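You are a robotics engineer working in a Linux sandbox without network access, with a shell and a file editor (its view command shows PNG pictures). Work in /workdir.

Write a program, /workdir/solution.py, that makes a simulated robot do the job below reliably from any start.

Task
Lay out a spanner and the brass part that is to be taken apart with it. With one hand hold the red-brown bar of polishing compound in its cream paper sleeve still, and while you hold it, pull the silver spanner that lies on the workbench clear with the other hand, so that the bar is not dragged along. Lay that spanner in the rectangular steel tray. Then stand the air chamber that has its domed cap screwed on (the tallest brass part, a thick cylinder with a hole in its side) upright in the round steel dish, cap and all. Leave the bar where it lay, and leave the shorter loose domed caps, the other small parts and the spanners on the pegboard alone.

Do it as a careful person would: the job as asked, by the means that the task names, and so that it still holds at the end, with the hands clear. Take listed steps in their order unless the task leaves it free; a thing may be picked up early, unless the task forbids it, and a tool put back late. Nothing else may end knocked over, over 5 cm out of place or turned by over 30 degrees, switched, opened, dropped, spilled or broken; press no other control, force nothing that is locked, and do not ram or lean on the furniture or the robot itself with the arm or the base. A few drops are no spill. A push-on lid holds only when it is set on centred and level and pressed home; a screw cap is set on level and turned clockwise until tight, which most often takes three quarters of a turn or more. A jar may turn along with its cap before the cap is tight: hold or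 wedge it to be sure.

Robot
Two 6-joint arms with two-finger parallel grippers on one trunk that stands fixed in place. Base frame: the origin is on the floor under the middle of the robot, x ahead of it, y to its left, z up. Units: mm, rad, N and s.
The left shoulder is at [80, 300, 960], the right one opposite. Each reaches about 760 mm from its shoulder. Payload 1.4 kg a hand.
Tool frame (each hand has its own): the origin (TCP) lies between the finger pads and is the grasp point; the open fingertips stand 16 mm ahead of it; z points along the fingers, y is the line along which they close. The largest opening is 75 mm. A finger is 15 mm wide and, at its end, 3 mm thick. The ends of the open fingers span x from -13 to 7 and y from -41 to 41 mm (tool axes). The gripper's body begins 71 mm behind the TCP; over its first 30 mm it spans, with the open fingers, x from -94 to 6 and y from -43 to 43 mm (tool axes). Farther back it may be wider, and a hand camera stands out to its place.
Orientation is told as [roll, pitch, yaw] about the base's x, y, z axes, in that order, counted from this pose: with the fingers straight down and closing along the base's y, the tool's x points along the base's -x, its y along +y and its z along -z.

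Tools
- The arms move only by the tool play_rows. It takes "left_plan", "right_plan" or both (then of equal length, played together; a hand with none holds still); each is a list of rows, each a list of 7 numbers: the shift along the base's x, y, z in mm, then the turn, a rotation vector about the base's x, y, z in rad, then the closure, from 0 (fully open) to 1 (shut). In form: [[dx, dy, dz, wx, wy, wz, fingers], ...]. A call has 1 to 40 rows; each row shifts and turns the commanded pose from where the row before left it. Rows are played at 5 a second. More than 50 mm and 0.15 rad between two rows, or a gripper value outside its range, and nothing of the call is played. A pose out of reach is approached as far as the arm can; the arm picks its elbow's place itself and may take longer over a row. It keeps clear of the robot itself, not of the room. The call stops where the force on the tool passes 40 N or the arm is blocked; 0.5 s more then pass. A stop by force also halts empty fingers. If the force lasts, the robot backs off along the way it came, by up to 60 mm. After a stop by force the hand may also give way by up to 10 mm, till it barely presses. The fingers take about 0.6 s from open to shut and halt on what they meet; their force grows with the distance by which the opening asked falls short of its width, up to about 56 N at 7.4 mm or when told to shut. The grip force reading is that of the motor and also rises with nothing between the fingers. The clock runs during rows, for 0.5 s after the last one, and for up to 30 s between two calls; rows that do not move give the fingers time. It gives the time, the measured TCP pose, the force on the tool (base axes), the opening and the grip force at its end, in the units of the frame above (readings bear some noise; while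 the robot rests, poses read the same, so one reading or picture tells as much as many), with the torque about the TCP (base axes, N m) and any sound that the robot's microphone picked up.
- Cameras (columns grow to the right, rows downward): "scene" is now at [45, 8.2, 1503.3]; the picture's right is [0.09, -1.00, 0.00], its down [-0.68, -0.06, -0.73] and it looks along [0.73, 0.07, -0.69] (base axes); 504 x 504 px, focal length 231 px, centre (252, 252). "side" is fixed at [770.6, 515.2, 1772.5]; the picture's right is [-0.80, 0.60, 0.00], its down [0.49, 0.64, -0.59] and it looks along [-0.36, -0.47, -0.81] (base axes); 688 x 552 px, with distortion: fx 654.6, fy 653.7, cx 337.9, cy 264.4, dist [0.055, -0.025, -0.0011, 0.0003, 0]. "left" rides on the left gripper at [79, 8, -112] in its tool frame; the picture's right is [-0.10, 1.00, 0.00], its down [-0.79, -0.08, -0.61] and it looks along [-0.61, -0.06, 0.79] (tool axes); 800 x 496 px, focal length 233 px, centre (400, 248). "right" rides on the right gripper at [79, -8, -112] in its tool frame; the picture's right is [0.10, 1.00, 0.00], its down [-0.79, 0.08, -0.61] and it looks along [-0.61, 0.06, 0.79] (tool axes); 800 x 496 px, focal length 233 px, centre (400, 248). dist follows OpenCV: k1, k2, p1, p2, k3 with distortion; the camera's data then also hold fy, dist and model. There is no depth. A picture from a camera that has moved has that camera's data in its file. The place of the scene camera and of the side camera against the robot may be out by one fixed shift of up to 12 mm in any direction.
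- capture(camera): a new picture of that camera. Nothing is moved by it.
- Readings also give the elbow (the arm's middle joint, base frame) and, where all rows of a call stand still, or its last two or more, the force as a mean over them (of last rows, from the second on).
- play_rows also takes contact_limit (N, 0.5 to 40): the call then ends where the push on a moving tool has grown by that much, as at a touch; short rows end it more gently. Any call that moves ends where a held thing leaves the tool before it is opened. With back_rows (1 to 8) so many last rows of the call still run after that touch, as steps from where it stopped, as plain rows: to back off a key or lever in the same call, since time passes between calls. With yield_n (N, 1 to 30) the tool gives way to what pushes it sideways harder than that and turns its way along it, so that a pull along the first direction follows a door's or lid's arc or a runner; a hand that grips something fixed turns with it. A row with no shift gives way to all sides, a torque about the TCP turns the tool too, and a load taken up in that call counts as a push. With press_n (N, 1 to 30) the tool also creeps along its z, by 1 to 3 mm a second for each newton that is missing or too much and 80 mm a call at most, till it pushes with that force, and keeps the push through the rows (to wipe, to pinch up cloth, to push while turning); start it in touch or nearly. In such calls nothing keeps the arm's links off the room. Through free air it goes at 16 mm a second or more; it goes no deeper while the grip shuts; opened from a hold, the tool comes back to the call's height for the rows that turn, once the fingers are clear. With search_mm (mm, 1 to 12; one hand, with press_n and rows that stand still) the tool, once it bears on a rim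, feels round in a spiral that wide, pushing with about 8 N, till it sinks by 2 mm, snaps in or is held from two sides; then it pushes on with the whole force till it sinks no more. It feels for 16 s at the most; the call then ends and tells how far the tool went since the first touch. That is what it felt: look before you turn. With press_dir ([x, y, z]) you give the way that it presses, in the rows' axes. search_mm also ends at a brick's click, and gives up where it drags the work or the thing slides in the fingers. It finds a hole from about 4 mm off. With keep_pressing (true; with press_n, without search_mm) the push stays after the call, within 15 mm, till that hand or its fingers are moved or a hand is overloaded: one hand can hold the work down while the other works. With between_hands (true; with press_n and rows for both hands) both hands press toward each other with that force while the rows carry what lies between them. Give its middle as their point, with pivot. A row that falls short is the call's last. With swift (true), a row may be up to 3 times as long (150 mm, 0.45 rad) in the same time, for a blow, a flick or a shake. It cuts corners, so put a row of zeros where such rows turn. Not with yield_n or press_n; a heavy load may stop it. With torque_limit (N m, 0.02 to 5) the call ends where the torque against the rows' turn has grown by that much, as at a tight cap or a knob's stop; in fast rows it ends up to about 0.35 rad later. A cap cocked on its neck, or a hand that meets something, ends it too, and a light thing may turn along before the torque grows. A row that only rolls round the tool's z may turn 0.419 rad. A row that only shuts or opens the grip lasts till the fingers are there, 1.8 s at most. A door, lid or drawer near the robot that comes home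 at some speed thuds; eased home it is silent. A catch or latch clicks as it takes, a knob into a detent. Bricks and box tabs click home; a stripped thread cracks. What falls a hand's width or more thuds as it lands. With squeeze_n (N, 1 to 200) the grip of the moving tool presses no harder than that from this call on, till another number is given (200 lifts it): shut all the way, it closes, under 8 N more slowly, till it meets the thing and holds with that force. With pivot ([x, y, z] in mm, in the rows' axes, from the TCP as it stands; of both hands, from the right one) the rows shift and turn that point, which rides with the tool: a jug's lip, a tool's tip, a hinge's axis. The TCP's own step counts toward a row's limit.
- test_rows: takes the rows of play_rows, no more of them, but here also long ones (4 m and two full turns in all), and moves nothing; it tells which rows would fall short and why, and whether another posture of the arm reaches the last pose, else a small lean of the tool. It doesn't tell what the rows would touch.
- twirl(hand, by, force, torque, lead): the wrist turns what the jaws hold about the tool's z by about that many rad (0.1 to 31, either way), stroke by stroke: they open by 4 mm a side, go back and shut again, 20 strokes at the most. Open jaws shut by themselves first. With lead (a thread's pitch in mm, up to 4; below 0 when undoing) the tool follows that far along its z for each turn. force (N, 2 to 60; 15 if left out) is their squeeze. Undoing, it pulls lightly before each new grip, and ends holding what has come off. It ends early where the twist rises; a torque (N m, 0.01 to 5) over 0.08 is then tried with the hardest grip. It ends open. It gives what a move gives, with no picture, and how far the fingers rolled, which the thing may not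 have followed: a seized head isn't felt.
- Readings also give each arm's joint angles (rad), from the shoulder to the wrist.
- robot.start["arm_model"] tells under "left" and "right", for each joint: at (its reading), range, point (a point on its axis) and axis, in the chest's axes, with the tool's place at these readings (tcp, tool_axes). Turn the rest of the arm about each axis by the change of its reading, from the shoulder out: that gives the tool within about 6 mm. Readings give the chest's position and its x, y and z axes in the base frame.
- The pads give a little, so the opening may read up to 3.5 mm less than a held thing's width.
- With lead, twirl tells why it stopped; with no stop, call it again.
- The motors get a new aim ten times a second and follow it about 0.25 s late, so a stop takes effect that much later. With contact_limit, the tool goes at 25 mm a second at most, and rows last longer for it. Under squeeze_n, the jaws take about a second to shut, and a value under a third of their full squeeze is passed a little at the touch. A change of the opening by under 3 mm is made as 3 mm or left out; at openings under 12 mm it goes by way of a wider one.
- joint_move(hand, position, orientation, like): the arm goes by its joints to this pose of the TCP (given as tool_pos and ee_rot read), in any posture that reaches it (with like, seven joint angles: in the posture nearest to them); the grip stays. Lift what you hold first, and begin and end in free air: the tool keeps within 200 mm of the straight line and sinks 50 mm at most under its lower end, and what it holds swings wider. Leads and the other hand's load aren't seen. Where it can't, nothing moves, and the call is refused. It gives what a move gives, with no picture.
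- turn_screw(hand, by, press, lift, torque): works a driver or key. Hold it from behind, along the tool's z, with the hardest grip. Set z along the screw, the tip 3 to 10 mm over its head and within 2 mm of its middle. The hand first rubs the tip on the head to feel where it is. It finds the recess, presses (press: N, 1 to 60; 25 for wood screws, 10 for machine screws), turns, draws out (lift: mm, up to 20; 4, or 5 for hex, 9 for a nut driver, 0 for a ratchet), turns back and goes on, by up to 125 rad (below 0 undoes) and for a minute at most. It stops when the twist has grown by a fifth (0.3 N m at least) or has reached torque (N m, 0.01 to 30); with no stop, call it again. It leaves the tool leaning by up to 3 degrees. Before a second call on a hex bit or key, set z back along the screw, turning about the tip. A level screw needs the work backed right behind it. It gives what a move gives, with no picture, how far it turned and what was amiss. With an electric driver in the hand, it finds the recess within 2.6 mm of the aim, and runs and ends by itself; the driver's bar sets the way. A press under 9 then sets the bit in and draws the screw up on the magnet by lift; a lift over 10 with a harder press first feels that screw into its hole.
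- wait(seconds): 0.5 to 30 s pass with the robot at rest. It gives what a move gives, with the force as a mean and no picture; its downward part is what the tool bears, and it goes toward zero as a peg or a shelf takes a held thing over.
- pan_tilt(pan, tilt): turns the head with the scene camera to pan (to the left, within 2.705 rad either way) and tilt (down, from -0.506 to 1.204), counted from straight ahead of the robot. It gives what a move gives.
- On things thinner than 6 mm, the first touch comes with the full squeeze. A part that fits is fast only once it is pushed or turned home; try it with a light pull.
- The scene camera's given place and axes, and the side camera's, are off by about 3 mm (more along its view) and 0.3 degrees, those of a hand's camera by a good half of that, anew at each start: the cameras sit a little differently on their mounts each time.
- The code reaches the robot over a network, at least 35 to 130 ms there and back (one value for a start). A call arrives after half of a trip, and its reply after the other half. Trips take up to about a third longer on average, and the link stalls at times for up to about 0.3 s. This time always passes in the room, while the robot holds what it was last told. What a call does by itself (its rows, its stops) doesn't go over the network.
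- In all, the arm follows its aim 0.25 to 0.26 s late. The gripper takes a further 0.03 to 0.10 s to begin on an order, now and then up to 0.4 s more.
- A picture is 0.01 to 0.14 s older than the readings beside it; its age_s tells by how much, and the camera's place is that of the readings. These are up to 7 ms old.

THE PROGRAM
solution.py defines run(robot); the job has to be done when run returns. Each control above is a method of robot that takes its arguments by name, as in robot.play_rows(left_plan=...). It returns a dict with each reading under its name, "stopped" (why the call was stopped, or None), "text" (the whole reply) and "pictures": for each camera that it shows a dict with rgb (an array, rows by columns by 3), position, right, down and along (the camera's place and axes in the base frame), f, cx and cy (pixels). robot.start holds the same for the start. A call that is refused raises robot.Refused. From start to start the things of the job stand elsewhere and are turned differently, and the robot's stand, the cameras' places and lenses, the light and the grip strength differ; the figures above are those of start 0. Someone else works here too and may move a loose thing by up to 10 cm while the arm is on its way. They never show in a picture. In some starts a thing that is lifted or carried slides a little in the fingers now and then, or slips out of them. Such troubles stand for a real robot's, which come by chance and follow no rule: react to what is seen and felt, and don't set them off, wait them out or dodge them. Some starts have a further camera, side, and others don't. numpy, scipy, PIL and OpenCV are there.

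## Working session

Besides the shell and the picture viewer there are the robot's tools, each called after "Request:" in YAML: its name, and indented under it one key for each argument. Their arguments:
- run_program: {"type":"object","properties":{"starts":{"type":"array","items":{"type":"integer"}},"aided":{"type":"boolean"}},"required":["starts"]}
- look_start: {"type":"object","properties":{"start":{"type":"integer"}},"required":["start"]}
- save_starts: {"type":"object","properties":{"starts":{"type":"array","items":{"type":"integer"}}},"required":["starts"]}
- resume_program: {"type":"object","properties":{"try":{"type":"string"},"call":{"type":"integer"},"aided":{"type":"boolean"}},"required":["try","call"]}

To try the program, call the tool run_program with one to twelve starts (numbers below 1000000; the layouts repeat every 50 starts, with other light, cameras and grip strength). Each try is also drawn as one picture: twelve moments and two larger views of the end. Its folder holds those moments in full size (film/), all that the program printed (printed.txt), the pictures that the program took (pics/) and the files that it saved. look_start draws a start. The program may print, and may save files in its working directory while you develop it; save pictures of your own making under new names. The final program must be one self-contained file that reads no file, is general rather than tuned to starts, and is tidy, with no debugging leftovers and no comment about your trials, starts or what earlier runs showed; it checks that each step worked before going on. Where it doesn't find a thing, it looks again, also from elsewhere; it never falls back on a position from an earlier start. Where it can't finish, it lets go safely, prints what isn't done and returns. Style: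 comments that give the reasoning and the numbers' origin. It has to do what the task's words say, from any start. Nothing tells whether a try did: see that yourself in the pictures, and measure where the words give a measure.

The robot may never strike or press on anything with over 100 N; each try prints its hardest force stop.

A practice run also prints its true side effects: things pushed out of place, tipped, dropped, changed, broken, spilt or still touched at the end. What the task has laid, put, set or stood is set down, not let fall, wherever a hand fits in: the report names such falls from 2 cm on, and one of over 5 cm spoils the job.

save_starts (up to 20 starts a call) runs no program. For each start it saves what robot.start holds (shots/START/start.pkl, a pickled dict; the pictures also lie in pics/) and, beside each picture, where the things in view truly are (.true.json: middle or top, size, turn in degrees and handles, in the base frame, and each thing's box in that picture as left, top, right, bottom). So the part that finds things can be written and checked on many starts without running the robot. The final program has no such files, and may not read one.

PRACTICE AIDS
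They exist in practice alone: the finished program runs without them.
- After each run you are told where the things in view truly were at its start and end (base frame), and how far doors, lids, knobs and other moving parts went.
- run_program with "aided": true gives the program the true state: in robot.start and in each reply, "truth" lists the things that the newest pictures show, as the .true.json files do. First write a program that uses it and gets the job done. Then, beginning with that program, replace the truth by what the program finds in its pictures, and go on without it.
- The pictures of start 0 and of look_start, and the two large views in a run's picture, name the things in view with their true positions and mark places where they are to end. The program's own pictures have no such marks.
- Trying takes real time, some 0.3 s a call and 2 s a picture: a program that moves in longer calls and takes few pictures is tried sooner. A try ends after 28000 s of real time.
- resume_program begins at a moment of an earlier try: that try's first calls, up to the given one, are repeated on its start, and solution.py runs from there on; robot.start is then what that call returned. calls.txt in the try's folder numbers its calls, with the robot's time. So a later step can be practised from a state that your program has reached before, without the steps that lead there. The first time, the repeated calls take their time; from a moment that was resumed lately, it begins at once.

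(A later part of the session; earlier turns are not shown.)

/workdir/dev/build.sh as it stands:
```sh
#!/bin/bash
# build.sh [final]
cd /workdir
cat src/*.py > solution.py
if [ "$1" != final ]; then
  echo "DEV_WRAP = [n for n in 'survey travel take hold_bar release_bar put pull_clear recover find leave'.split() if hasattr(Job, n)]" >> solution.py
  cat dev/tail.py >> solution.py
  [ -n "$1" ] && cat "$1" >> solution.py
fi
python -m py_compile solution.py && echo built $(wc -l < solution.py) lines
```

Request:
run_program:
  starts: [303,353,316]
  aided: true

```text
start 303: the program ran to its end; ended at 118 s after 75 calls; force stops 0; side effects: none; picture: runs/039_start303/film.png
truly, at the start (base frame, mm): bar of polishing compound middle [497.0, 98.0, 893.0], turned -137.0 degrees; 13 mm spanner middle [465.0, -43.0, 884.0], turned -163.0 degrees; parts tray top [425.0, -311.0, 884.0], turned -105.0 degrees; air chamber middle [550.0, 190.0, 901.0], turned -90.0 degrees; dish top [549.0, 389.0, 894.0], turned -72.0 degrees; steel parts tray middle [425.0, -311.0, 891.0], turned -105.0 degrees; steel parts dish middle [549.0, 389.0, 901.0], turned -72.0 degrees; domed cap middle [550.0, 190.0, 942.0], turned -90.0 degrees; threaded pipe nipple middle [638.0, 248.0, 886.0], turned -77.0 degrees; threaded pipe nipple middle [643.0, 236.0, 886.0], turned -77.0 degrees; threaded pipe nipple middle [649.0, 224.0, 886.0], turned -77.0 degrees; threaded pipe nipple middle [652.0, 210.0, 886.0], turned -81.0 degrees; threaded pipe nipple middle [653.0, 197.0, 886.0], turned -81.0 degrees; tin of wax middle [630.0, -470.0, 891.0], turned -90.0 degrees; lid of the wax tin middle [630.0, -470.0, 900.0], turned -90.0 degrees; vent button middle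 [670.0, -335.0, 912.0], slid to -0.0 (shut 0.0, open 4.0)
truly, at the end (base frame, mm): bar of polishing compound middle [497.0, 98.0, 893.0], turned -137.0 degrees; 13 mm spanner middle [465.0, -43.0, 884.0], turned -163.0 degrees; parts tray top [425.0, -311.0, 884.0], turned -105.0 degrees; air chamber middle [550.0, 389.0, 915.0], turned -75.0 degrees; dish top [549.0, 389.0, 894.0], turned -72.0 degrees; domed cap middle [550.0, 389.0, 956.0], turned -75.0 degrees; steel parts tray middle [425.0, -311.0, 891.0], turned -105.0 degrees; steel parts dish middle [549.0, 389.0, 901.0], turned -72.0 degrees; clamp ram middle [690.0, -280.0, 1050.0], slid to 0.0 (shut 0.0, open 32.0); hand pump middle [680.0, -380.0, 1003.0], slid to -0.0 (shut 0.0, open 40.0); clamp lever middle [710.0, -258.0, 1090.0], turned to 0.0 degrees (shut 0.0, open 90.0); sealing pad middle [690.0, -280.0, 983.0], slid to -0.0 (shut 0.0, open 13.0); threaded pipe nipple middle [638.0, 248.0, 886.0], turned -77.0 degrees; vent button middle [670.0, -335.0, 912.0], slid to -0.0 (shut 0.0, open 4.0); threaded pipe nipple middle [643.0, 236.0, 886.0], turned -77.0 degrees; threaded pipe nipple middle [649.0, 224.0, 886.0], turned -77.0 degrees
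truly, parts that move: vent button slides from 0 (shut) to 4 (open) mm: -0 at the start, -0 to -0 on the way, -0 at the end; sealing pad slides from 0 (shut) to 13 (open) mm: -0 at the start, -0 to -0 on the way, -0 at the end; hand pump slides from 0 (shut) to 40 (open) mm: -0 at the start, -0 to -0 on the way, -0 at the end; clamp ram slides from 0 (shut) to 32 (open) mm: 0 at the start, 0 to 0 on the way, 0 at the end; clamp lever turns from 0 (shut) to 90 (open) degrees: 0 at the start, 0 to 0 on the way, 0 at the end
staged slide 52
Trying again: the chamber has slid in the fingers.
Done: the spanner lies in the tray and the chamber stands in the dish.

start 353: the program ran to its end; ended at 120 s after 77 calls; force stops 0; side effects: none; picture: runs/039_start353/film.png
truly, at the start (base frame, mm): bar of polishing compound middle [497.0, 98.0, 893.0], turned -137.0 degrees; 13 mm spanner middle [465.0, -43.0, 884.0], turned -163.0 degrees; parts tray top [425.0, -311.0, 884.0], turned -105.0 degrees; air chamber middle [550.0, 190.0, 901.0], turned -90.0 degrees; dish top [549.0, 389.0, 894.0], turned -72.0 degrees; steel parts tray middle [425.0, -311.0, 891.0], turned -105.0 degrees; steel parts dish middle [549.0, 389.0, 901.0], turned -72.0 degrees; domed cap middle [550.0, 190.0, 942.0], turned -90.0 degrees; threaded pipe nipple middle [638.0, 248.0, 886.0], turned -77.0 degrees; threaded pipe nipple middle [643.0, 236.0, 886.0], turned -77.0 degrees; threaded pipe nipple middle [649.0, 224.0, 886.0], turned -77.0 degrees; threaded pipe nipple middle [652.0, 210.0, 886.0], turned -81.0 degrees; threaded pipe nipple middle [653.0, 197.0, 886.0], turned -81.0 degrees; tin of wax middle [630.0, -470.0, 891.0], turned -90.0 degrees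; lid of the wax tin middle [630.0, -470.0, 900.0], turned -90.0 degrees; vent button middle [670.0, -335.0, 912.0], slid to -0.0 (shut 0.0, open 4.0)
truly, at the end (base frame, mm): bar of polishing compound middle [497.0, 98.0, 893.0], turned -137.0 degrees; 13 mm spanner middle [465.0, -43.0, 884.0], turned -163.0 degrees; parts tray top [425.0, -311.0, 884.0], turned -105.0 degrees; air chamber middle [553.0, 389.0, 915.0], turned -76.0 degrees; dish top [549.0, 389.0, 894.0], turned -72.0 degrees; domed cap middle [553.0, 389.0, 956.0], turned -76.0 degrees; steel parts tray middle [425.0, -311.0, 891.0], turned -105.0 degrees; steel parts dish middle [549.0, 389.0, 901.0], turned -72.0 degrees; clamp ram middle [690.0, -280.0, 1050.0], slid to 0.0 (shut 0.0, open 32.0); hand pump middle [680.0, -380.0, 1003.0], slid to -0.0 (shut 0.0, open 40.0); clamp lever middle [710.0, -258.0, 1090.0], turned to 0.0 degrees (shut 0.0, open 90.0); sealing pad middle [690.0, -280.0, 983.0], slid to -0.0 (shut 0.0, open 13.0); threaded pipe nipple middle [638.0, 248.0, 886.0], turned -77.0 degrees; threaded pipe nipple middle [643.0, 236.0, 886.0], turned -77.0 degrees; threaded pipe nipple middle [649.0, 224.0, 886.0], turned -77.0 degrees; vent button middle [670.0, -335.0, 912.0], slid to -0.0 (shut 0.0, open 4.0)
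truly, parts that move: vent button slides from 0 (shut) to 4 (open) mm: -0 at the start, -0 to -0 on the way, -0 at the end; sealing pad slides from 0 (shut) to 13 (open) mm: -0 at the start, -0 to -0 on the way, -0 at the end; hand pump slides from 0 (shut) to 40 (open) mm: -0 at the start, -0 to -0 on the way, -0 at the end; clamp ram slides from 0 (shut) to 32 (open) mm: 0 at the start, 0 to 0 on the way, 0 at the end; clamp lever turns from 0 (shut) to 90 (open) degrees: 0 at the start, 0 to 0 on the way, 0 at the end
staged slide 45
Trying again: the chamber has slid in the fingers.
Done: the spanner lies in the tray and the chamber stands in the dish.

start 316: the program ran to its end; ended at 118 s after 71 calls; force stops 0; side effects: none; picture: runs/039_start316/film.png
truly, at the start (base frame, mm): bar of polishing compound middle [631.0, 50.0, 893.0], turned 35.0 degrees; 13 mm spanner middle [432.0, 56.0, 884.0], turned -96.0 degrees; parts tray top [544.0, -204.0, 884.0], turned -159.0 degrees; air chamber middle [600.0, 240.0, 901.0], turned -90.0 degrees; dish top [490.0, 452.0, 894.0], turned -143.0 degrees; steel parts dish middle [490.0, 452.0, 901.0], turned -143.0 degrees; steel parts tray middle [544.0, -204.0, 891.0], turned -159.0 degrees; domed cap middle [600.0, 240.0, 942.0], turned -90.0 degrees; threaded pipe nipple middle [688.0, 298.0, 886.0], turned -77.0 degrees; threaded pipe nipple middle [693.0, 286.0, 886.0], turned -77.0 degrees; threaded pipe nipple middle [699.0, 274.0, 886.0], turned -77.0 degrees; tin of wax middle [680.0, -420.0, 891.0], turned -90.0 degrees; lid of the wax tin middle [680.0, -420.0, 900.0], turned -90.0 degrees; threaded pipe nipple middle [702.0, 260.0, 886.0], turned -81.0 degrees; threaded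 pipe nipple middle [703.0, 247.0, 886.0], turned -81.0 degrees; threaded pipe nipple middle [709.0, 235.0, 886.0], turned -79.0 degrees
truly, at the end (base frame, mm): bar of polishing compound middle [631.0, 50.0, 893.0], turned 35.0 degrees; 13 mm spanner middle [432.0, 56.0, 884.0], turned -96.0 degrees; parts tray top [544.0, -204.0, 884.0], turned -159.0 degrees; air chamber middle [489.0, 453.0, 915.0], turned -105.0 degrees; dish top [490.0, 452.0, 894.0], turned -143.0 degrees; domed cap middle [489.0, 453.0, 956.0], turned -105.0 degrees; steel parts dish middle [490.0, 452.0, 901.0], turned -143.0 degrees; steel parts tray middle [544.0, -204.0, 891.0], turned -159.0 degrees; hand pump middle [730.0, -330.0, 1003.0], slid to -0.0 (shut 0.0, open 40.0); clamp ram middle [740.0, -230.0, 1050.0], slid to 0.0 (shut 0.0, open 32.0); threaded pipe nipple middle [688.0, 298.0, 886.0], turned -77.0 degrees; threaded pipe nipple middle [693.0, 286.0, 886.0], turned -77.0 degrees; lid of the wax tin middle [680.0, -420.0, 900.0], turned -90.0 degrees; threaded pipe nipple middle [699.0, 274.0, 886.0], turned -77.0 degrees; sealing pad middle [740.0, -230.0, 983.0], slid to -0.0 (shut 0.0, open 13.0); threaded pipe nipple middle [702.0, 260.0, 886.0], turned -81.0 degrees
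truly, parts that move: vent button slides from 0 (shut) to 4 (open) mm: -0 at the start, -0 to -0 on the way, -0 at the end; hand pump slides from 0 (shut) to 40 (open) mm: -0 at the start, -0 to -0 on the way, -0 at the end; sealing pad slides from 0 (shut) to 13 (open) mm: -0 at the start, -0 to -0 on the way, -0 at the end; clamp ram slides from 0 (shut) to 32 (open) mm: 0 at the start, 0 to 0 on the way, 0 at the end
staged slide 45
Trying again: the chamber has slid in the fingers.
Done: the spanner lies in the tray and the chamber stands in the dish.
```

```bash
cd /workdir; dev/build.sh final; cp solution.py /tmp/final_v3.py; dev/build.sh
```

```text
built 1823 lines
built 1947 lines
```

Request:
run_program:
  starts: [401,407,411,418,426,431]

```text
start 401: the program ran to its end; ended at 180 s after 112 calls; force stops 0; side effects: none; picture: runs/040_start401/film.png
truly, at the start (base frame, mm): bar of polishing compound middle [508.0, 139.0, 893.0], turned 168.0 degrees; 13 mm spanner middle [387.0, -8.0, 884.0], turned 86.0 degrees; parts tray top [526.0, -232.0, 884.0], turned 85.0 degrees; air chamber middle [550.0, 240.0, 901.0], turned -90.0 degrees; dish top [439.0, 421.0, 894.0], turned -98.0 degrees; steel parts dish middle [439.0, 421.0, 901.0], turned -98.0 degrees; steel parts tray middle [526.0, -232.0, 891.0], turned 85.0 degrees; domed cap middle [550.0, 240.0, 942.0], turned -90.0 degrees; threaded pipe nipple middle [638.0, 298.0, 886.0], turned -77.0 degrees; threaded pipe nipple middle [643.0, 286.0, 886.0], turned -77.0 degrees; threaded pipe nipple middle [649.0, 274.0, 886.0], turned -77.0 degrees; threaded pipe nipple middle [652.0, 260.0, 886.0], turned -81.0 degrees; tin of wax middle [630.0, -420.0,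 891.0], turned -90.0 degrees; lid of the wax tin middle [630.0, -420.0, 900.0], turned -90.0 degrees; threaded pipe nipple middle [653.0, 247.0, 886.0], turned -81.0 degrees; threaded pipe nipple middle [659.0, 235.0, 886.0], turned -79.0 degrees
truly, at the end (base frame, mm): bar of polishing compound middle [507.0, 136.0, 893.0], turned 167.0 degrees; 13 mm spanner middle [526.0, -233.0, 888.0], turned 55.0 degrees; parts tray top [526.0, -232.0, 884.0], turned 85.0 degrees; air chamber middle [446.0, 422.0, 915.0], turned -161.0 degrees; dish top [439.0, 421.0, 894.0], turned -98.0 degrees; domed cap middle [446.0, 422.0, 956.0], turned -161.0 degrees; steel parts dish middle [439.0, 421.0, 901.0], turned -98.0 degrees; steel parts tray middle [526.0, -232.0, 891.0], turned 85.0 degrees; clamp ram middle [690.0, -230.0, 1050.0], slid to 0.0 (shut 0.0, open 32.0); hand pump middle [680.0, -330.0, 1003.0], slid to -0.0 (shut 0.0, open 40.0); clamp lever middle [710.0, -208.0, 1090.0], turned to 0.0 degrees (shut 0.0, open 90.0); sealing pad middle [690.0, -230.0, 983.0], slid to -0.0 (shut 0.0, open 13.0); threaded pipe nipple middle [638.0, 298.0, 886.0], turned -77.0 degrees; threaded pipe nipple middle [643.0, 286.0, 886.0], turned -77.0 degrees; vent button middle [670.0, -285.0, 912.0], slid to -0.0 (shut 0.0, open 4.0); threaded pipe nipple middle [649.0, 274.0, 886.0], turned -77.0 degrees
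truly, parts that move: vent button slides from 0 (shut) to 4 (open) mm: -0 at the start, -0 to -0 on the way, -0 at the end; hand pump slides from 0 (shut) to 40 (open) mm: -0 at the start, -0 to -0 on the way, -0 at the end; sealing pad slides from 0 (shut) to 13 (open) mm: -0 at the start, -0 to -0 on the way, -0 at the end; clamp ram slides from 0 (shut) to 32 (open) mm: 0 at the start, 0 to 0 on the way, 0 at the end; clamp lever turns from 0 (shut) to 90 (open) degrees: 0 at the start, 0 to 0 on the way, 0 at the end
Done: the spanner lies in the tray and the chamber stands in the dish.

start 407: the program ran to its end; ended at 178 s after 108 calls; force stops 0; side effects: none; picture: runs/040_start407/film.png
truly, at the start (base frame, mm): bar of polishing compound middle [407.0, 17.0, 893.0], turned -29.0 degrees; 13 mm spanner middle [467.0, -93.0, 884.0], turned -169.0 degrees; parts tray top [534.0, -305.0, 884.0], turned 75.0 degrees; air chamber middle [550.0, 140.0, 901.0], turned -90.0 degrees; dish top [488.0, 278.0, 894.0], turned -18.0 degrees; steel parts dish middle [488.0, 278.0, 901.0], turned -18.0 degrees; steel parts tray middle [534.0, -305.0, 891.0], turned 75.0 degrees; domed cap middle [550.0, 140.0, 942.0], turned -90.0 degrees; threaded pipe nipple middle [638.0, 198.0, 886.0], turned -77.0 degrees; threaded pipe nipple middle [643.0, 186.0, 886.0], turned -77.0 degrees; threaded pipe nipple middle [649.0, 174.0, 886.0], turned -77.0 degrees; threaded pipe nipple middle [652.0, 160.0, 886.0], turned -81.0 degrees; vent button middle [670.0, -385.0, 912.0], slid to -0.0 (shut 0.0, open 4.0); threaded pipe nipple middle [653.0, 147.0, 886.0], turned -81.0 degrees; threaded pipe nipple middle [679.0, 214.0, 886.0], turned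 -73.0 degrees; threaded pipe nipple middle [659.0, 135.0, 886.0], turned -79.0 degrees
truly, at the end (base frame, mm): bar of polishing compound middle [407.0, 14.0, 893.0], turned -29.0 degrees; 13 mm spanner middle [536.0, -304.0, 888.0], turned -135.0 degrees; parts tray top [534.0, -305.0, 884.0], turned 75.0 degrees; air chamber middle [488.0, 275.0, 915.0], turned -180.0 degrees; dish top [488.0, 278.0, 894.0], turned -18.0 degrees; domed cap middle [488.0, 275.0, 956.0], turned -180.0 degrees; steel parts dish middle [488.0, 278.0, 901.0], turned -18.0 degrees; steel parts tray middle [534.0, -305.0, 891.0], turned 75.0 degrees; clamp ram middle [690.0, -330.0, 1050.0], slid to 0.0 (shut 0.0, open 32.0); clamp lever middle [710.0, -308.0, 1090.0], turned to 0.0 degrees (shut 0.0, open 90.0); sealing pad middle [690.0, -330.0, 983.0], slid to -0.0 (shut 0.0, open 13.0); hand pump middle [680.0, -430.0, 1003.0], slid to -0.0 (shut 0.0, open 40.0); vent button middle [670.0, -385.0, 912.0], slid to -0.0 (shut 0.0, open 4.0); threaded pipe nipple middle [638.0, 198.0, 886.0], turned -77.0 degrees; threaded pipe nipple middle [643.0, 186.0, 886.0], turned -77.0 degrees; threaded pipe nipple middle [649.0, 174.0, 886.0], turned -77.0 degrees
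truly, parts that move: vent button slides from 0 (shut) to 4 (open) mm: -0 at the start, -0 to -0 on the way, -0 at the end; sealing pad slides from 0 (shut) to 13 (open) mm: -0 at the start, -0 to -0 on the way, -0 at the end; hand pump slides from 0 (shut) to 40 (open) mm: -0 at the start, -0 to -0 on the way, -0 at the end; clamp ram slides from 0 (shut) to 32 (open) mm: 0 at the start, 0 to 0 on the way, 0 at the end; clamp lever turns from 0 (shut) to 90 (open) degrees: 0 at the start, 0 to 0 on the way, 0 at the end; gauge needle turns from 0 (shut) to 275 (open) degrees: -0 at the start, -0 to -0 on the way, -0 at the end
Done: the spanner lies in the tray and the chamber stands in the dish.

start 411: the program ran to its end; ended at 246 s after 144 calls; force stops 0; side effects: none; picture: runs/040_start411/film.png
truly, at the start (base frame, mm): bar of polishing compound middle [580.0, -12.0, 893.0], turned 116.0 degrees; 13 mm spanner middle [418.0, 41.0, 884.0], turned -176.0 degrees; parts tray top [473.0, -245.0, 884.0], turned 44.0 degrees; air chamber middle [550.0, 190.0, 901.0], turned -90.0 degrees; dish top [503.0, 393.0, 894.0], turned 13.0 degrees; steel parts tray middle [473.0, -245.0, 891.0], turned 44.0 degrees; steel parts dish middle [503.0, 393.0, 901.0], turned 13.0 degrees; domed cap middle [550.0, 190.0, 942.0], turned -90.0 degrees; threaded pipe nipple middle [638.0, 248.0, 886.0], turned -77.0 degrees; threaded pipe nipple middle [643.0, 236.0, 886.0], turned -77.0 degrees; threaded pipe nipple middle [649.0, 224.0, 886.0], turned -77.0 degrees; threaded pipe nipple middle [652.0, 210.0, 886.0], turned -81.0 degrees; threaded pipe nipple middle [653.0, 197.0, 886.0], turned -81.0 degrees; tin of wax middle [630.0,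 -470.0, 891.0], turned -90.0 degrees; lid of the wax tin middle [630.0, -470.0, 900.0], turned -90.0 degrees; vent button middle [670.0, -335.0, 912.0], slid to -0.0 (shut 0.0, open 4.0)
truly, at the end (base frame, mm): bar of polishing compound middle [586.0, -13.0, 893.0], turned 116.0 degrees; 13 mm spanner middle [464.0, -245.0, 888.0], turned -106.0 degrees; parts tray top [464.0, -246.0, 884.0], turned 44.0 degrees; air chamber middle [507.0, 392.0, 915.0], turned -165.0 degrees; dish top [503.0, 393.0, 894.0], turned 13.0 degrees; domed cap middle [507.0, 392.0, 956.0], turned -165.0 degrees; steel parts tray middle [464.0, -246.0, 891.0], turned 44.0 degrees; steel parts dish middle [503.0, 393.0, 901.0], turned 13.0 degrees; clamp ram middle [690.0, -280.0, 1050.0], slid to 0.0 (shut 0.0, open 32.0); hand pump middle [680.0, -380.0, 1003.0], slid to -0.0 (shut 0.0, open 40.0); clamp lever middle [710.0, -258.0, 1090.0], turned to 0.0 degrees (shut 0.0, open 90.0); sealing pad middle [690.0, -280.0, 983.0], slid to -0.0 (shut 0.0, open 13.0); vent button middle [670.0, -335.0, 912.0], slid to -0.0 (shut 0.0, open 4.0); threaded pipe nipple middle [638.0, 248.0, 886.0], turned -77.0 degrees; threaded pipe nipple middle [643.0, 236.0, 886.0], turned -77.0 degrees; threaded pipe nipple middle [649.0, 224.0, 886.0], turned -77.0 degrees
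truly, parts that move: vent button slides from 0 (shut) to 4 (open) mm: -0 at the start, -0 to -0 on the way, -0 at the end; sealing pad slides from 0 (shut) to 13 (open) mm: -0 at the start, -0 to -0 on the way, -0 at the end; hand pump slides from 0 (shut) to 40 (open) mm: -0 at the start, -0 to -0 on the way, -0 at the end; clamp ram slides from 0 (shut) to 32 (open) mm: 0 at the start, 0 to 0 on the way, 0 at the end; clamp lever turns from 0 (shut) to 90 (open) degrees: 0 at the start, 0 to 0 on the way, 0 at the end
Trying again: the spanner has not come to rest.
Done: the spanner lies in the tray and the chamber stands in the dish.

start 418: the program ran to its end; ended at 223 s after 141 calls; force stops 0; side effects: none; picture: runs/040_start418/film.png
truly, at the start (base frame, mm): bar of polishing compound middle [424.0, 152.0, 893.0], turned -142.0 degrees; 13 mm spanner middle [395.0, -19.0, 884.0], turned -76.0 degrees; parts tray top [461.0, -288.0, 884.0], turned 46.0 degrees; air chamber middle [550.0, 190.0, 901.0], turned -90.0 degrees; dish top [424.0, 325.0, 894.0], turned 162.0 degrees; steel parts tray middle [461.0, -288.0, 891.0], turned 46.0 degrees; steel parts dish middle [424.0, 325.0, 901.0], turned 162.0 degrees; tin of wax middle [630.0, -470.0, 891.0], turned -90.0 degrees; lid of the wax tin middle [630.0, -470.0, 900.0], turned -90.0 degrees; vent button middle [670.0, -335.0, 912.0], slid to -0.0 (shut 0.0, open 4.0); sealing pad middle [690.0, -280.0, 983.0], slid to -0.0 (shut 0.0, open 13.0); hand pump middle [680.0, -380.0, 1003.0], slid to -0.0 (shut 0.0, open 40.0); clamp ram middle [690.0, -280.0, 1050.0], slid to 0.0 (shut 0.0, open 32.0); domed cap middle [550.0, 190.0, 942.0], turned -90.0 degrees; parts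 scale tare button middle [404.0, 845.0, 899.0], slid to -0.0 (shut 0.0, open 2.0); brass tube brush middle [510.0, -739.0, 887.0], turned -98.0 degrees
truly, at the end (base frame, mm): bar of polishing compound middle [420.0, 157.0, 893.0], turned -142.0 degrees; 13 mm spanner middle [464.0, -290.0, 888.0], turned -166.0 degrees; parts tray top [463.0, -289.0, 884.0], turned 45.0 degrees; air chamber middle [430.0, 325.0, 915.0], turned -46.0 degrees; dish top [424.0, 325.0, 894.0], turned 162.0 degrees; domed cap middle [430.0, 325.0, 956.0], turned -46.0 degrees; steel parts dish middle [424.0, 325.0, 901.0], turned 162.0 degrees; steel parts tray middle [463.0, -289.0, 891.0], turned 45.0 degrees; clamp ram middle [690.0, -280.0, 1050.0], slid to 0.0 (shut 0.0, open 32.0); hand pump middle [680.0, -380.0, 1003.0], slid to -0.0 (shut 0.0, open 40.0); clamp lever middle [710.0, -258.0, 1090.0], turned to 0.0 degrees (shut 0.0, open 90.0); sealing pad middle [690.0, -280.0, 983.0], slid to -0.0 (shut 0.0, open 13.0); vent button middle [670.0, -335.0, 912.0], slid to -0.0 (shut 0.0, open 4.0); threaded pipe nipple middle [638.0, 248.0, 886.0], turned -77.0 degrees; threaded pipe nipple middle [643.0, 236.0, 886.0], turned -77.0 degrees; threaded pipe nipple middle [649.0, 224.0, 886.0], turned -77.0 degrees
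truly, parts that move: vent button slides from 0 (shut) to 4 (open) mm: -0 at the start, -0 to -0 on the way, -0 at the end; sealing pad slides from 0 (shut) to 13 (open) mm: -0 at the start, -0 to -0 on the way, -0 at the end; hand pump slides from 0 (shut) to 40 (open) mm: -0 at the start, -0 to -0 on the way, -0 at the end; clamp ram slides from 0 (shut) to 32 (open) mm: 0 at the start, 0 to 0 on the way, 0 at the end; parts scale tare button slides from 0 (shut) to 2 (open) mm: -0 at the start, -0 to -0 on the way, -0 at the end; clamp lever turns from 0 (shut) to 90 (open) degrees: 0 at the start, 0 to 0 on the way, 0 at the end; gauge needle turns from 0 (shut) to 275 (open) degrees: -0 at the start, -0 to -0 on the way, -0 at the end
Trying again: the spanner has slipped out.
Done: the spanner lies in the tray and the chamber stands in the dish.

start 426: the program ran to its end; ended at 194 s after 108 calls; force stops 0; side effects: none; picture: runs/040_start426/film.png
truly, at the start (base frame, mm): bar of polishing compound middle [516.0, 49.0, 893.0], turned -69.0 degrees; 13 mm spanner middle [428.0, -45.0, 884.0], turned -86.0 degrees; parts tray top [448.0, -329.0, 884.0], turned 116.0 degrees; air chamber middle [500.0, 140.0, 901.0], turned -90.0 degrees; dish top [375.0, 289.0, 894.0], turned -77.0 degrees; steel parts dish middle [375.0, 289.0, 901.0], turned -77.0 degrees; domed cap middle [500.0, 140.0, 942.0], turned -90.0 degrees; steel parts tray middle [448.0, -329.0, 891.0], turned 116.0 degrees; threaded pipe nipple middle [588.0, 198.0, 886.0], turned -77.0 degrees; threaded pipe nipple middle [593.0, 186.0, 886.0], turned -77.0 degrees; threaded pipe nipple middle [599.0, 174.0, 886.0], turned -77.0 degrees; lid of the wax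 tin middle [580.0, -520.0, 900.0], turned -90.0 degrees; threaded pipe nipple middle [602.0, 160.0, 886.0], turned -81.0 degrees; tin of wax middle [580.0, -520.0, 891.0], turned -90.0 degrees; threaded pipe nipple middle [603.0, 147.0, 886.0], turned -81.0 degrees; threaded pipe nipple middle [629.0, 214.0, 886.0], turned -73.0 degrees
truly, at the end (base frame, mm): bar of polishing compound middle [514.0, 47.0, 893.0], turned -68.0 degrees; 13 mm spanner middle [454.0, -331.0, 888.0], turned 146.0 degrees; parts tray top [450.0, -330.0, 884.0], turned 117.0 degrees; air chamber middle [379.0, 289.0, 915.0], turned 29.0 degrees; dish top [375.0, 289.0, 894.0], turned -77.0 degrees; domed cap middle [379.0, 289.0, 956.0], turned 29.0 degrees; steel parts dish middle [375.0, 289.0, 901.0], turned -77.0 degrees; clamp ram middle [640.0, -330.0, 1050.0], slid to 0.0 (shut 0.0, open 32.0); steel parts tray middle [450.0, -330.0, 891.0], turned 117.0 degrees; clamp lever middle [660.0, -308.0, 1090.0], turned to 0.0 degrees (shut 0.0, open 90.0); sealing pad middle [640.0, -330.0, 983.0], slid to -0.0 (shut 0.0, open 13.0); hand pump middle [630.0, -430.0, 1003.0], slid to -0.0 (shut 0.0, open 40.0); threaded pipe nipple middle [588.0, 198.0, 886.0], turned -77.0 degrees; vent button middle [620.0, -385.0, 912.0], slid to -0.0 (shut 0.0, open 4.0); threaded pipe nipple middle [593.0, 186.0, 886.0], turned -77.0 degrees; threaded pipe nipple middle [599.0, 174.0, 886.0], turned -77.0 degrees
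truly, parts that move: hand pump slides from 0 (shut) to 40 (open) mm: -0 at the start, -0 to -0 on the way, -0 at the end; vent button slides from 0 (shut) to 4 (open) mm: -0 at the start, -0 to -0 on the way, -0 at the end; clamp ram slides from 0 (shut) to 32 (open) mm: 0 at the start, 0 to 0 on the way, 0 at the end; sealing pad slides from 0 (shut) to 13 (open) mm: -0 at the start, -0 to -0 on the way, -0 at the end; clamp lever turns from 0 (shut) to 90 (open) degrees: 0 at the start, 0 to 0 on the way, 0 at the end; bristles of the tube brush slides from 0 (shut) to 3 (open) mm: -0 at the start, -0 to -0 on the way, -0 at the end
Done: the spanner lies in the tray and the chamber stands in the dish.

start 431: the program ran to its end; ended at 215 s after 129 calls; force stops 0; side effects: none; picture: runs/040_start431/film.png
truly, at the start (base frame, mm): bar of polishing compound middle [480.0, 114.0, 893.0], turned -13.0 degrees; 13 mm spanner middle [578.0, -70.0, 884.0], turned 93.0 degrees; parts tray top [418.0, -157.0, 884.0], turned -80.0 degrees; air chamber middle [550.0, 190.0, 901.0], turned -90.0 degrees; dish top [428.0, 344.0, 894.0], turned 95.0 degrees; steel parts dish middle [428.0, 344.0, 901.0], turned 95.0 degrees; steel parts tray middle [418.0, -157.0, 891.0], turned -80.0 degrees; domed cap middle [550.0, 190.0, 942.0], turned -90.0 degrees; threaded pipe nipple middle [638.0, 248.0, 886.0], turned -77.0 degrees; threaded pipe nipple middle [643.0, 236.0, 886.0], turned -77.0 degrees; threaded pipe nipple middle [649.0, 224.0, 886.0], turned -77.0 degrees; threaded pipe nipple middle [652.0, 210.0, 886.0], turned -81.0 degrees; threaded pipe nipple middle [653.0, 197.0, 886.0], turned -81.0 degrees; threaded pipe nipple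 middle [659.0, 185.0, 886.0], turned -79.0 degrees; tin of wax middle [630.0, -470.0, 891.0], turned -90.0 degrees; lid of the wax tin middle [630.0, -470.0, 900.0], turned -90.0 degrees
truly, at the end (base frame, mm): bar of polishing compound middle [480.0, 114.0, 893.0], turned -13.0 degrees; 13 mm spanner middle [415.0, -157.0, 888.0], turned -49.0 degrees; parts tray top [415.0, -158.0, 884.0], turned -79.0 degrees; air chamber middle [430.0, 345.0, 915.0], turned -165.0 degrees; dish top [428.0, 344.0, 894.0], turned 95.0 degrees; domed cap middle [430.0, 345.0, 956.0], turned -165.0 degrees; steel parts dish middle [428.0, 344.0, 901.0], turned 95.0 degrees; steel parts tray middle [415.0, -158.0, 891.0], turned -79.0 degrees; clamp ram middle [690.0, -280.0, 1050.0], slid to 0.0 (shut 0.0, open 32.0); hand pump middle [680.0, -380.0, 1003.0], slid to -0.0 (shut 0.0, open 40.0); clamp lever middle [710.0, -258.0, 1090.0], turned to 0.0 degrees (shut 0.0, open 90.0); sealing pad middle [690.0, -280.0, 983.0], slid to -0.0 (shut 0.0, open 13.0); vent button middle [670.0, -335.0, 912.0], slid to -0.0 (shut 0.0, open 4.0); threaded pipe nipple middle [638.0, 248.0, 886.0], turned -77.0 degrees; threaded pipe nipple middle [643.0, 236.0, 886.0], turned -77.0 degrees; threaded pipe nipple middle [649.0, 224.0, 886.0], turned -77.0 degrees
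truly, parts that move: vent button slides from 0 (shut) to 4 (open) mm: -0 at the start, -0 to -0 on the way, -0 at the end; sealing pad slides from 0 (shut) to 13 (open) mm: -0 at the start, -0 to -0 on the way, -0 at the end; hand pump slides from 0 (shut) to 40 (open) mm: -0 at the start, -0 to -0 on the way, -0 at the end; clamp ram slides from 0 (shut) to 32 (open) mm: 0 at the start, 0 to 0 on the way, 0 at the end; clamp lever turns from 0 (shut) to 90 (open) degrees: 0 at the start, 0 to 0 on the way, 0 at the end
Trying again: the spanner first had to be raked within reach.
Done: the spanner lies in the tray and the chamber stands in the dish.
```

```bash
cd /workdir; dev/build.sh final; cmp solution.py /tmp/final_v3.py && md5sum solution.py; awk 'length>100' solution.py | wc -l; grep -c "dbg\|pickle\|truth\|open(" solution.py
```

```text
built 1823 lines
4d6194e7a54aa42946f2553e6ebf24ac  solution.py
0
0
```

Request:
run_program:
  starts: [40,41,42,43,44]

```text
start 40: the program ran to its end; ended at 199 s after 117 calls; force stops 0; side effects: none; picture: runs/041_start40/film.png
truly, at the start (base frame, mm): bar of polishing compound middle [553.0, 98.0, 893.0], turned -9.0 degrees; 13 mm spanner middle [588.0, -8.0, 884.0], turned -25.0 degrees; parts tray top [566.0, -317.0, 884.0], turned 50.0 degrees; air chamber middle [650.0, 190.0, 901.0], turned -90.0 degrees; dish top [521.0, 320.0, 894.0], turned 179.0 degrees; steel parts tray middle [566.0, -317.0, 891.0], turned 50.0 degrees; steel parts dish middle [521.0, 320.0, 901.0], turned 179.0 degrees; domed cap middle [650.0, 190.0, 942.0], turned -90.0 degrees; tin of wax middle [730.0, -470.0, 891.0], turned -90.0 degrees; lid of the wax tin middle [730.0, -470.0, 900.0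], turned -90.0 degrees; vent button middle [770.0, -335.0, 912.0], slid to -0.0 (shut 0.0, open 4.0); sealing pad middle [790.0, -280.0, 983.0], slid to -0.0 (shut 0.0, open 13.0); hand pump middle [780.0, -380.0, 1003.0], slid to -0.0 (shut 0.0, open 40.0); clamp ram middle [790.0, -280.0, 1050.0], slid to 0.0 (shut 0.0, open 32.0); threaded pipe nipple middle [738.0, 248.0, 886.0], turned -77.0 degrees; threaded pipe nipple middle [743.0, 236.0, 886.0], turned -77.0 degrees
truly, at the end (base frame, mm): bar of polishing compound middle [558.0, 95.0, 893.0], turned -10.0 degrees; 13 mm spanner middle [570.0, -321.0, 888.0], turned 20.0 degrees; parts tray top [570.0, -321.0, 884.0], turned 49.0 degrees; air chamber middle [522.0, 320.0, 915.0], turned -30.0 degrees; dish top [521.0, 320.0, 894.0], turned 179.0 degrees; domed cap middle [522.0, 320.0, 956.0], turned -30.0 degrees; steel parts dish middle [521.0, 320.0, 901.0], turned 179.0 degrees; steel parts tray middle [570.0, -321.0, 891.0], turned 49.0 degrees; clamp ram middle [790.0, -280.0, 1050.0], slid to 0.0 (shut 0.0, open 32.0); hand pump middle [780.0, -380.0, 1003.0], slid to -0.0 (shut 0.0, open 40.0); threaded pipe nipple middle [738.0, 248.0, 886.0], turned -77.0 degrees; threaded pipe nipple middle [743.0, 236.0, 886.0], turned -77.0 degrees; sealing pad middle [790.0, -280.0, 983.0], slid to -0.0 (shut 0.0, open 13.0); threaded pipe nipple middle [749.0, 224.0, 886.0], turned -77.0 degrees; clamp lever middle [810.0, -258.0, 1090.0], turned to 0.0 degrees (shut 0.0, open 90.0); threaded pipe nipple middle [752.0, 210.0, 886.0], turned -81.0 degrees
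truly, parts that move: vent button slides from 0 (shut) to 4 (open) mm: -0 at the start, -0 to -0 on the way, -0 at the end; sealing pad slides from 0 (shut) to 13 (open) mm: -0 at the start, -0 to -0 on the way, -0 at the end; hand pump slides from 0 (shut) to 40 (open) mm: -0 at the start, -0 to -0 on the way, -0 at the end; clamp ram slides from 0 (shut) to 32 (open) mm: 0 at the start, 0 to 0 on the way, 0 at the end; clamp lever turns from 0 (shut) to 90 (open) degrees: 0 at the start, 0 to 0 on the way, 0 at the end
Done: the spanner lies in the tray and the chamber stands in the dish.

start 41: the program ran to its end; ended at 171 s after 109 calls; force stops 0; side effects: none; picture: runs/041_start41/film.png
truly, at the start (base frame, mm): bar of polishing compound middle [417.0, 100.0, 893.0], turned -65.0 degrees; 13 mm spanner middle [399.0, -98.0, 884.0], turned 105.0 degrees; parts tray top [543.0, -343.0, 884.0], turned 1.0 degrees; air chamber middle [550.0, 190.0, 901.0], turned -90.0 degrees; dish top [468.0, 395.0, 894.0], turned -132.0 degrees; steel parts dish middle [468.0, 395.0, 901.0], turned -132.0 degrees; steel parts tray middle [543.0, -343.0, 891.0], turned 1.0 degrees; domed cap middle [550.0, 190.0, 942.0], turned -90.0 degrees; threaded pipe nipple middle [638.0, 248.0, 886.0], turned -77.0 degrees; threaded pipe nipple middle [643.0, 236.0, 886.0], turned -77.0 degrees; threaded pipe nipple middle [649.0, 224.0, 886.0], turned -77.0 degrees; threaded pipe nipple middle [652.0, 210.0, 886.0], turned -81.0 degrees; threaded pipe nipple middle [653.0, 197.0, 886.0], turned -81.0 degrees; tin of wax middle [630.0, -470.0, 891.0], turned -90.0 degrees; lid of the wax tin middle [630.0, -470.0, 900.0], turned -90.0 degrees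; threaded pipe nipple middle [659.0, 185.0, 886.0], turned -79.0 degrees
truly, at the end (base frame, mm): bar of polishing compound middle [418.0, 100.0, 893.0], turned -64.0 degrees; 13 mm spanner middle [542.0, -345.0, 888.0], turned 31.0 degrees; parts tray top [543.0, -343.0, 884.0], turned 1.0 degrees; air chamber middle [472.0, 395.0, 915.0], turned -150.0 degrees; dish top [468.0, 395.0, 894.0], turned -131.0 degrees; domed cap middle [472.0, 395.0, 956.0], turned -150.0 degrees; steel parts dish middle [468.0, 395.0, 901.0], turned -131.0 degrees; steel parts tray middle [543.0, -343.0, 891.0], turned 1.0 degrees; clamp ram middle [690.0, -280.0, 1050.0], slid to 0.0 (shut 0.0, open 32.0); hand pump middle [680.0, -380.0, 1003.0], slid to -0.0 (shut 0.0, open 40.0); clamp lever middle [710.0, -258.0, 1090.0], turned to 0.0 degrees (shut 0.0, open 90.0); sealing pad middle [690.0, -280.0, 983.0], slid to -0.0 (shut 0.0, open 13.0); threaded pipe nipple middle [638.0, 248.0, 886.0], turned -77.0 degrees; threaded pipe nipple middle [643.0, 236.0, 886.0], turned -77.0 degrees; vent button middle [670.0, -335.0, 912.0], slid to -0.0 (shut 0.0, open 4.0); threaded pipe nipple middle [649.0, 224.0, 886.0], turned -77.0 degrees
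truly, parts that move: vent button slides from 0 (shut) to 4 (open) mm: -0 at the start, -0 to -0 on the way, -0 at the end; sealing pad slides from 0 (shut) to 13 (open) mm: -0 at the start, -0 to -0 on the way, -0 at the end; hand pump slides from 0 (shut) to 40 (open) mm: -0 at the start, -0 to -0 on the way, -0 at the end; clamp ram slides from 0 (shut) to 32 (open) mm: 0 at the start, 0 to 0 on the way, 0 at the end; clamp lever turns from 0 (shut) to 90 (open) degrees: 0 at the start, 0 to 0 on the way, 0 at the end; gauge needle turns from 0 (shut) to 275 (open) degrees: -0 at the start, -0 to -0 on the way, -0 at the end
Done: the spanner lies in the tray and the chamber stands in the dish.

start 42: the program ran to its end; ended at 223 s after 134 calls; force stops 0; side effects: none; picture: runs/041_start42/film.png
truly, at the start (base frame, mm): bar of polishing compound middle [622.0, 131.0, 893.0], turned 111.0 degrees; 13 mm spanner middle [634.0, 38.0, 884.0], turned 178.0 degrees; parts tray top [472.0, -223.0, 884.0], turned -47.0 degrees; air chamber middle [600.0, 240.0, 901.0], turned -90.0 degrees; dish top [461.0, 399.0, 894.0], turned 7.0 degrees; steel parts dish middle [461.0, 399.0, 901.0], turned 7.0 degrees; steel parts tray middle [472.0, -223.0, 891.0], turned -47.0 degrees; domed cap middle [600.0, 240.0, 942.0], turned -90.0 degrees; threaded pipe nipple middle [688.0, 298.0, 886.0], turned -77.0 degrees; threaded pipe nipple middle [693.0, 286.0, 886.0], turned -77.0 degrees; tin of wax middle [680.0, -420.0, 891.0], turned -90.0 degrees; lid of the wax tin middle [680.0, -420.0, 900.0], turned -90.0 degrees; threaded pipe nipple middle [699.0, 274.0, 886.0], turned -77.0 degrees; threaded pipe nipple middle [702.0, 260.0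, 886.0], turned -81.0 degrees; threaded pipe nipple middle [703.0, 247.0, 886.0], turned -81.0 degrees; threaded pipe nipple middle [709.0, 235.0, 886.0], turned -79.0 degrees
truly, at the end (base frame, mm): bar of polishing compound middle [625.0, 128.0, 893.0], turned 110.0 degrees; 13 mm spanner middle [474.0, -225.0, 888.0], turned 162.0 degrees; parts tray top [472.0, -224.0, 884.0], turned -47.0 degrees; air chamber middle [462.0, 401.0, 915.0], turned -9.0 degrees; dish top [461.0, 399.0, 894.0], turned 7.0 degrees; domed cap middle [462.0, 401.0, 956.0], turned -9.0 degrees; steel parts dish middle [461.0, 399.0, 901.0], turned 7.0 degrees; steel parts tray middle [472.0, -224.0, 891.0], turned -47.0 degrees; clamp ram middle [740.0, -230.0, 1050.0], slid to 0.0 (shut 0.0, open 32.0); hand pump middle [730.0, -330.0, 1003.0], slid to -0.0 (shut 0.0, open 40.0); threaded pipe nipple middle [688.0, 298.0, 886.0], turned -77.0 degrees; threaded pipe nipple middle [693.0, 286.0, 886.0], turned -77.0 degrees; threaded pipe nipple middle [699.0, 274.0, 886.0], turned -77.0 degrees; sealing pad middle [740.0, -230.0, 983.0], slid to -0.0 (shut 0.0, open 13.0); clamp lever middle [760.0, -208.0, 1090.0], turned to 0.0 degrees (shut 0.0, open 90.0); threaded pipe nipple middle [702.0, 260.0, 886.0], turned -81.0 degrees
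truly, parts that move: vent button slides from 0 (shut) to 4 (open) mm: -0 at the start, -0 to -0 on the way, -0 at the end; hand pump slides from 0 (shut) to 40 (open) mm: -0 at the start, -0 to -0 on the way, -0 at the end; sealing pad slides from 0 (shut) to 13 (open) mm: -0 at the start, -0 to -0 on the way, -0 at the end; clamp ram slides from 0 (shut) to 32 (open) mm: 0 at the start, 0 to 0 on the way, 0 at the end; bristles of the tube brush slides from 0 (shut) to 3 (open) mm: -0 at the start, -0 to -0 on the way, -0 at the end; clamp lever turns from 0 (shut) to 90 (open) degrees: 0 at the start, 0 to 0 on the way, 0 at the end
Trying again: the spanner first had to be raked within reach.
Done: the spanner lies in the tray and the chamber stands in the dish.

start 43: the program ran to its end; ended at 175 s after 109 calls; force stops 0; side effects: none; picture: runs/041_start43/film.png
truly, at the start (base frame, mm): bar of polishing compound middle [521.0, 35.0, 893.0], turned 2.0 degrees; 13 mm spanner middle [617.0, -84.0, 884.0], turned 22.0 degrees; parts tray top [536.0, -340.0, 884.0], turned -86.0 degrees; air chamber middle [600.0, 140.0, 901.0], turned -90.0 degrees; dish top [605.0, 349.0, 894.0], turned 36.0 degrees; steel parts tray middle [536.0, -340.0, 891.0], turned -86.0 degrees; steel parts dish middle [605.0, 349.0, 901.0], turned 36.0 degrees; domed cap middle [600.0, 140.0, 942.0], turned -90.0 degrees; threaded pipe nipple middle [688.0, 198.0, 886.0], turned -77.0 degrees; threaded pipe nipple middle [693.0, 186.0, 886.0], turned -77.0 degrees; threaded pipe nipple middle [699.0, 174.0, 886.0], turned -77.0 degrees; threaded pipe nipple middle [702.0, 160.0, 886.0], turned -81.0 degrees; threaded pipe nipple middle [703.0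, 147.0, 886.0], turned -81.0 degrees; vent button middle [720.0, -385.0, 912.0], slid to -0.0 (shut 0.0, open 4.0); threaded pipe nipple middle [729.0, 214.0, 886.0], turned -73.0 degrees; threaded pipe nipple middle [709.0, 135.0, 886.0], turned -79.0 degrees
truly, at the end (base frame, mm): bar of polishing compound middle [523.0, 35.0, 893.0], turned 3.0 degrees; 13 mm spanner middle [535.0, -342.0, 888.0], turned 64.0 degrees; parts tray top [536.0, -340.0, 884.0], turned -86.0 degrees; air chamber middle [605.0, 349.0, 915.0], turned -5.0 degrees; dish top [605.0, 349.0, 894.0], turned 36.0 degrees; domed cap middle [605.0, 349.0, 956.0], turned -5.0 degrees; steel parts tray middle [536.0, -340.0, 891.0], turned -86.0 degrees; steel parts dish middle [605.0, 349.0, 901.0], turned 36.0 degrees; clamp ram middle [740.0, -330.0, 1050.0], slid to 0.0 (shut 0.0, open 32.0); clamp lever middle [760.0, -308.0, 1090.0], turned to 0.0 degrees (shut 0.0, open 90.0); sealing pad middle [740.0, -330.0, 983.0], slid to -0.0 (shut 0.0, open 13.0); hand pump middle [730.0, -430.0, 1003.0], slid to -0.0 (shut 0.0, open 40.0); threaded pipe nipple middle [688.0, 198.0, 886.0], turned -77.0 degrees; vent button middle [720.0, -385.0, 912.0], slid to -0.0 (shut 0.0, open 4.0); threaded pipe nipple middle [693.0, 186.0, 886.0], turned -77.0 degrees; threaded pipe nipple middle [699.0, 174.0, 886.0], turned -77.0 degrees
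truly, parts that move: vent button slides from 0 (shut) to 4 (open) mm: -0 at the start, -0 to -0 on the way, -0 at the end; parts scale tare button slides from 0 (shut) to 2 (open) mm: -0 at the start, -0 to -0 on the way, -0 at the end; sealing pad slides from 0 (shut) to 13 (open) mm: -0 at the start, -0 to -0 on the way, -0 at the end; clamp ram slides from 0 (shut) to 32 (open) mm: 0 at the start, 0 to 0 on the way, 0 at the end; hand pump slides from 0 (shut) to 40 (open) mm: -0 at the start, -0 to -0 on the way, -0 at the end; clamp lever turns from 0 (shut) to 90 (open) degrees: 0 at the start, 0 to 0 on the way, 0 at the end
Done: the spanner lies in the tray and the chamber stands in the dish.

start 44: the program ran to its end; ended at 174 s after 113 calls; force stops 0; side effects: none; picture: runs/041_start44/film.png
truly, at the start (base frame, mm): bar of polishing compound middle [423.0, 142.0, 893.0], turned -9.0 degrees; 13 mm spanner middle [517.0, 40.0, 884.0], turned -153.0 degrees; parts tray top [478.0, -201.0, 884.0], turned 66.0 degrees; air chamber middle [550.0, 240.0, 901.0], turned -90.0 degrees; dish top [443.0, 425.0, 894.0], turned 139.0 degrees; steel parts dish middle [443.0, 425.0, 901.0], turned 139.0 degrees; steel parts tray middle [478.0, -201.0, 891.0], turned 66.0 degrees; domed cap middle [550.0, 240.0, 942.0], turned -90.0 degrees; threaded pipe nipple middle [638.0, 298.0, 886.0], turned -77.0 degrees; threaded pipe nipple middle [643.0, 286.0, 886.0], turned -77.0 degrees; threaded pipe nipple middle [649.0, 274.0, 886.0], turned -77.0 degrees; threaded pipe nipple middle [652.0, 260.0, 886.0], turned -81.0 degrees; tin of wax middle [630.0, -420.0, 891.0], turned -90.0 degrees; lid of the wax tin middle [630.0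, -420.0, 900.0], turned -90.0 degrees; threaded pipe nipple middle [653.0, 247.0, 886.0], turned -81.0 degrees; threaded pipe nipple middle [659.0, 235.0, 886.0], turned -79.0 degrees
truly, at the end (base frame, mm): bar of polishing compound middle [424.0, 140.0, 893.0], turned -9.0 degrees; 13 mm spanner middle [482.0, -200.0, 888.0], turned -143.0 degrees; parts tray top [479.0, -200.0, 884.0], turned 66.0 degrees; air chamber middle [446.0, 427.0, 915.0], turned 30.0 degrees; dish top [443.0, 425.0, 894.0], turned 139.0 degrees; domed cap middle [446.0, 427.0, 956.0], turned 30.0 degrees; steel parts dish middle [443.0, 425.0, 901.0], turned 139.0 degrees; steel parts tray middle [479.0, -200.0, 891.0], turned 66.0 degrees; hand pump middle [680.0, -330.0, 1003.0], slid to -0.0 (shut 0.0, open 40.0); clamp ram middle [690.0, -230.0, 1050.0], slid to 0.0 (shut 0.0, open 32.0); clamp lever middle [710.0, -208.0, 1090.0], turned to 0.0 degrees (shut 0.0, open 90.0); sealing pad middle [690.0, -230.0, 983.0], slid to -0.0 (shut 0.0, open 13.0); threaded pipe nipple middle [638.0, 298.0, 886.0], turned -77.0 degrees; threaded pipe nipple middle [643.0, 286.0, 886.0], turned -77.0 degrees; vent button middle [670.0, -285.0, 912.0], slid to -0.0 (shut 0.0, open 4.0); lid of the wax tin middle [630.0, -420.0, 900.0], turned -90.0 degrees
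truly, parts that move: vent button slides from 0 (shut) to 4 (open) mm: -0 at the start, -0 to -0 on the way, -0 at the end; hand pump slides from 0 (shut) to 40 (open) mm: -0 at the start, -0 to -0 on the way, -0 at the end; sealing pad slides from 0 (shut) to 13 (open) mm: -0 at the start, -0 to -0 on the way, -0 at the end; clamp ram slides from 0 (shut) to 32 (open) mm: 0 at the start, 0 to 0 on the way, 0 at the end; clamp lever turns from 0 (shut) to 90 (open) degrees: 0 at the start, 0 to 0 on the way, 0 at the end; gauge needle turns from 0 (shut) to 275 (open) degrees: -0 at the start, -0 to -0 on the way, -0 at the end
Done: the spanner lies in the tray and the chamber stands in the dish.
```

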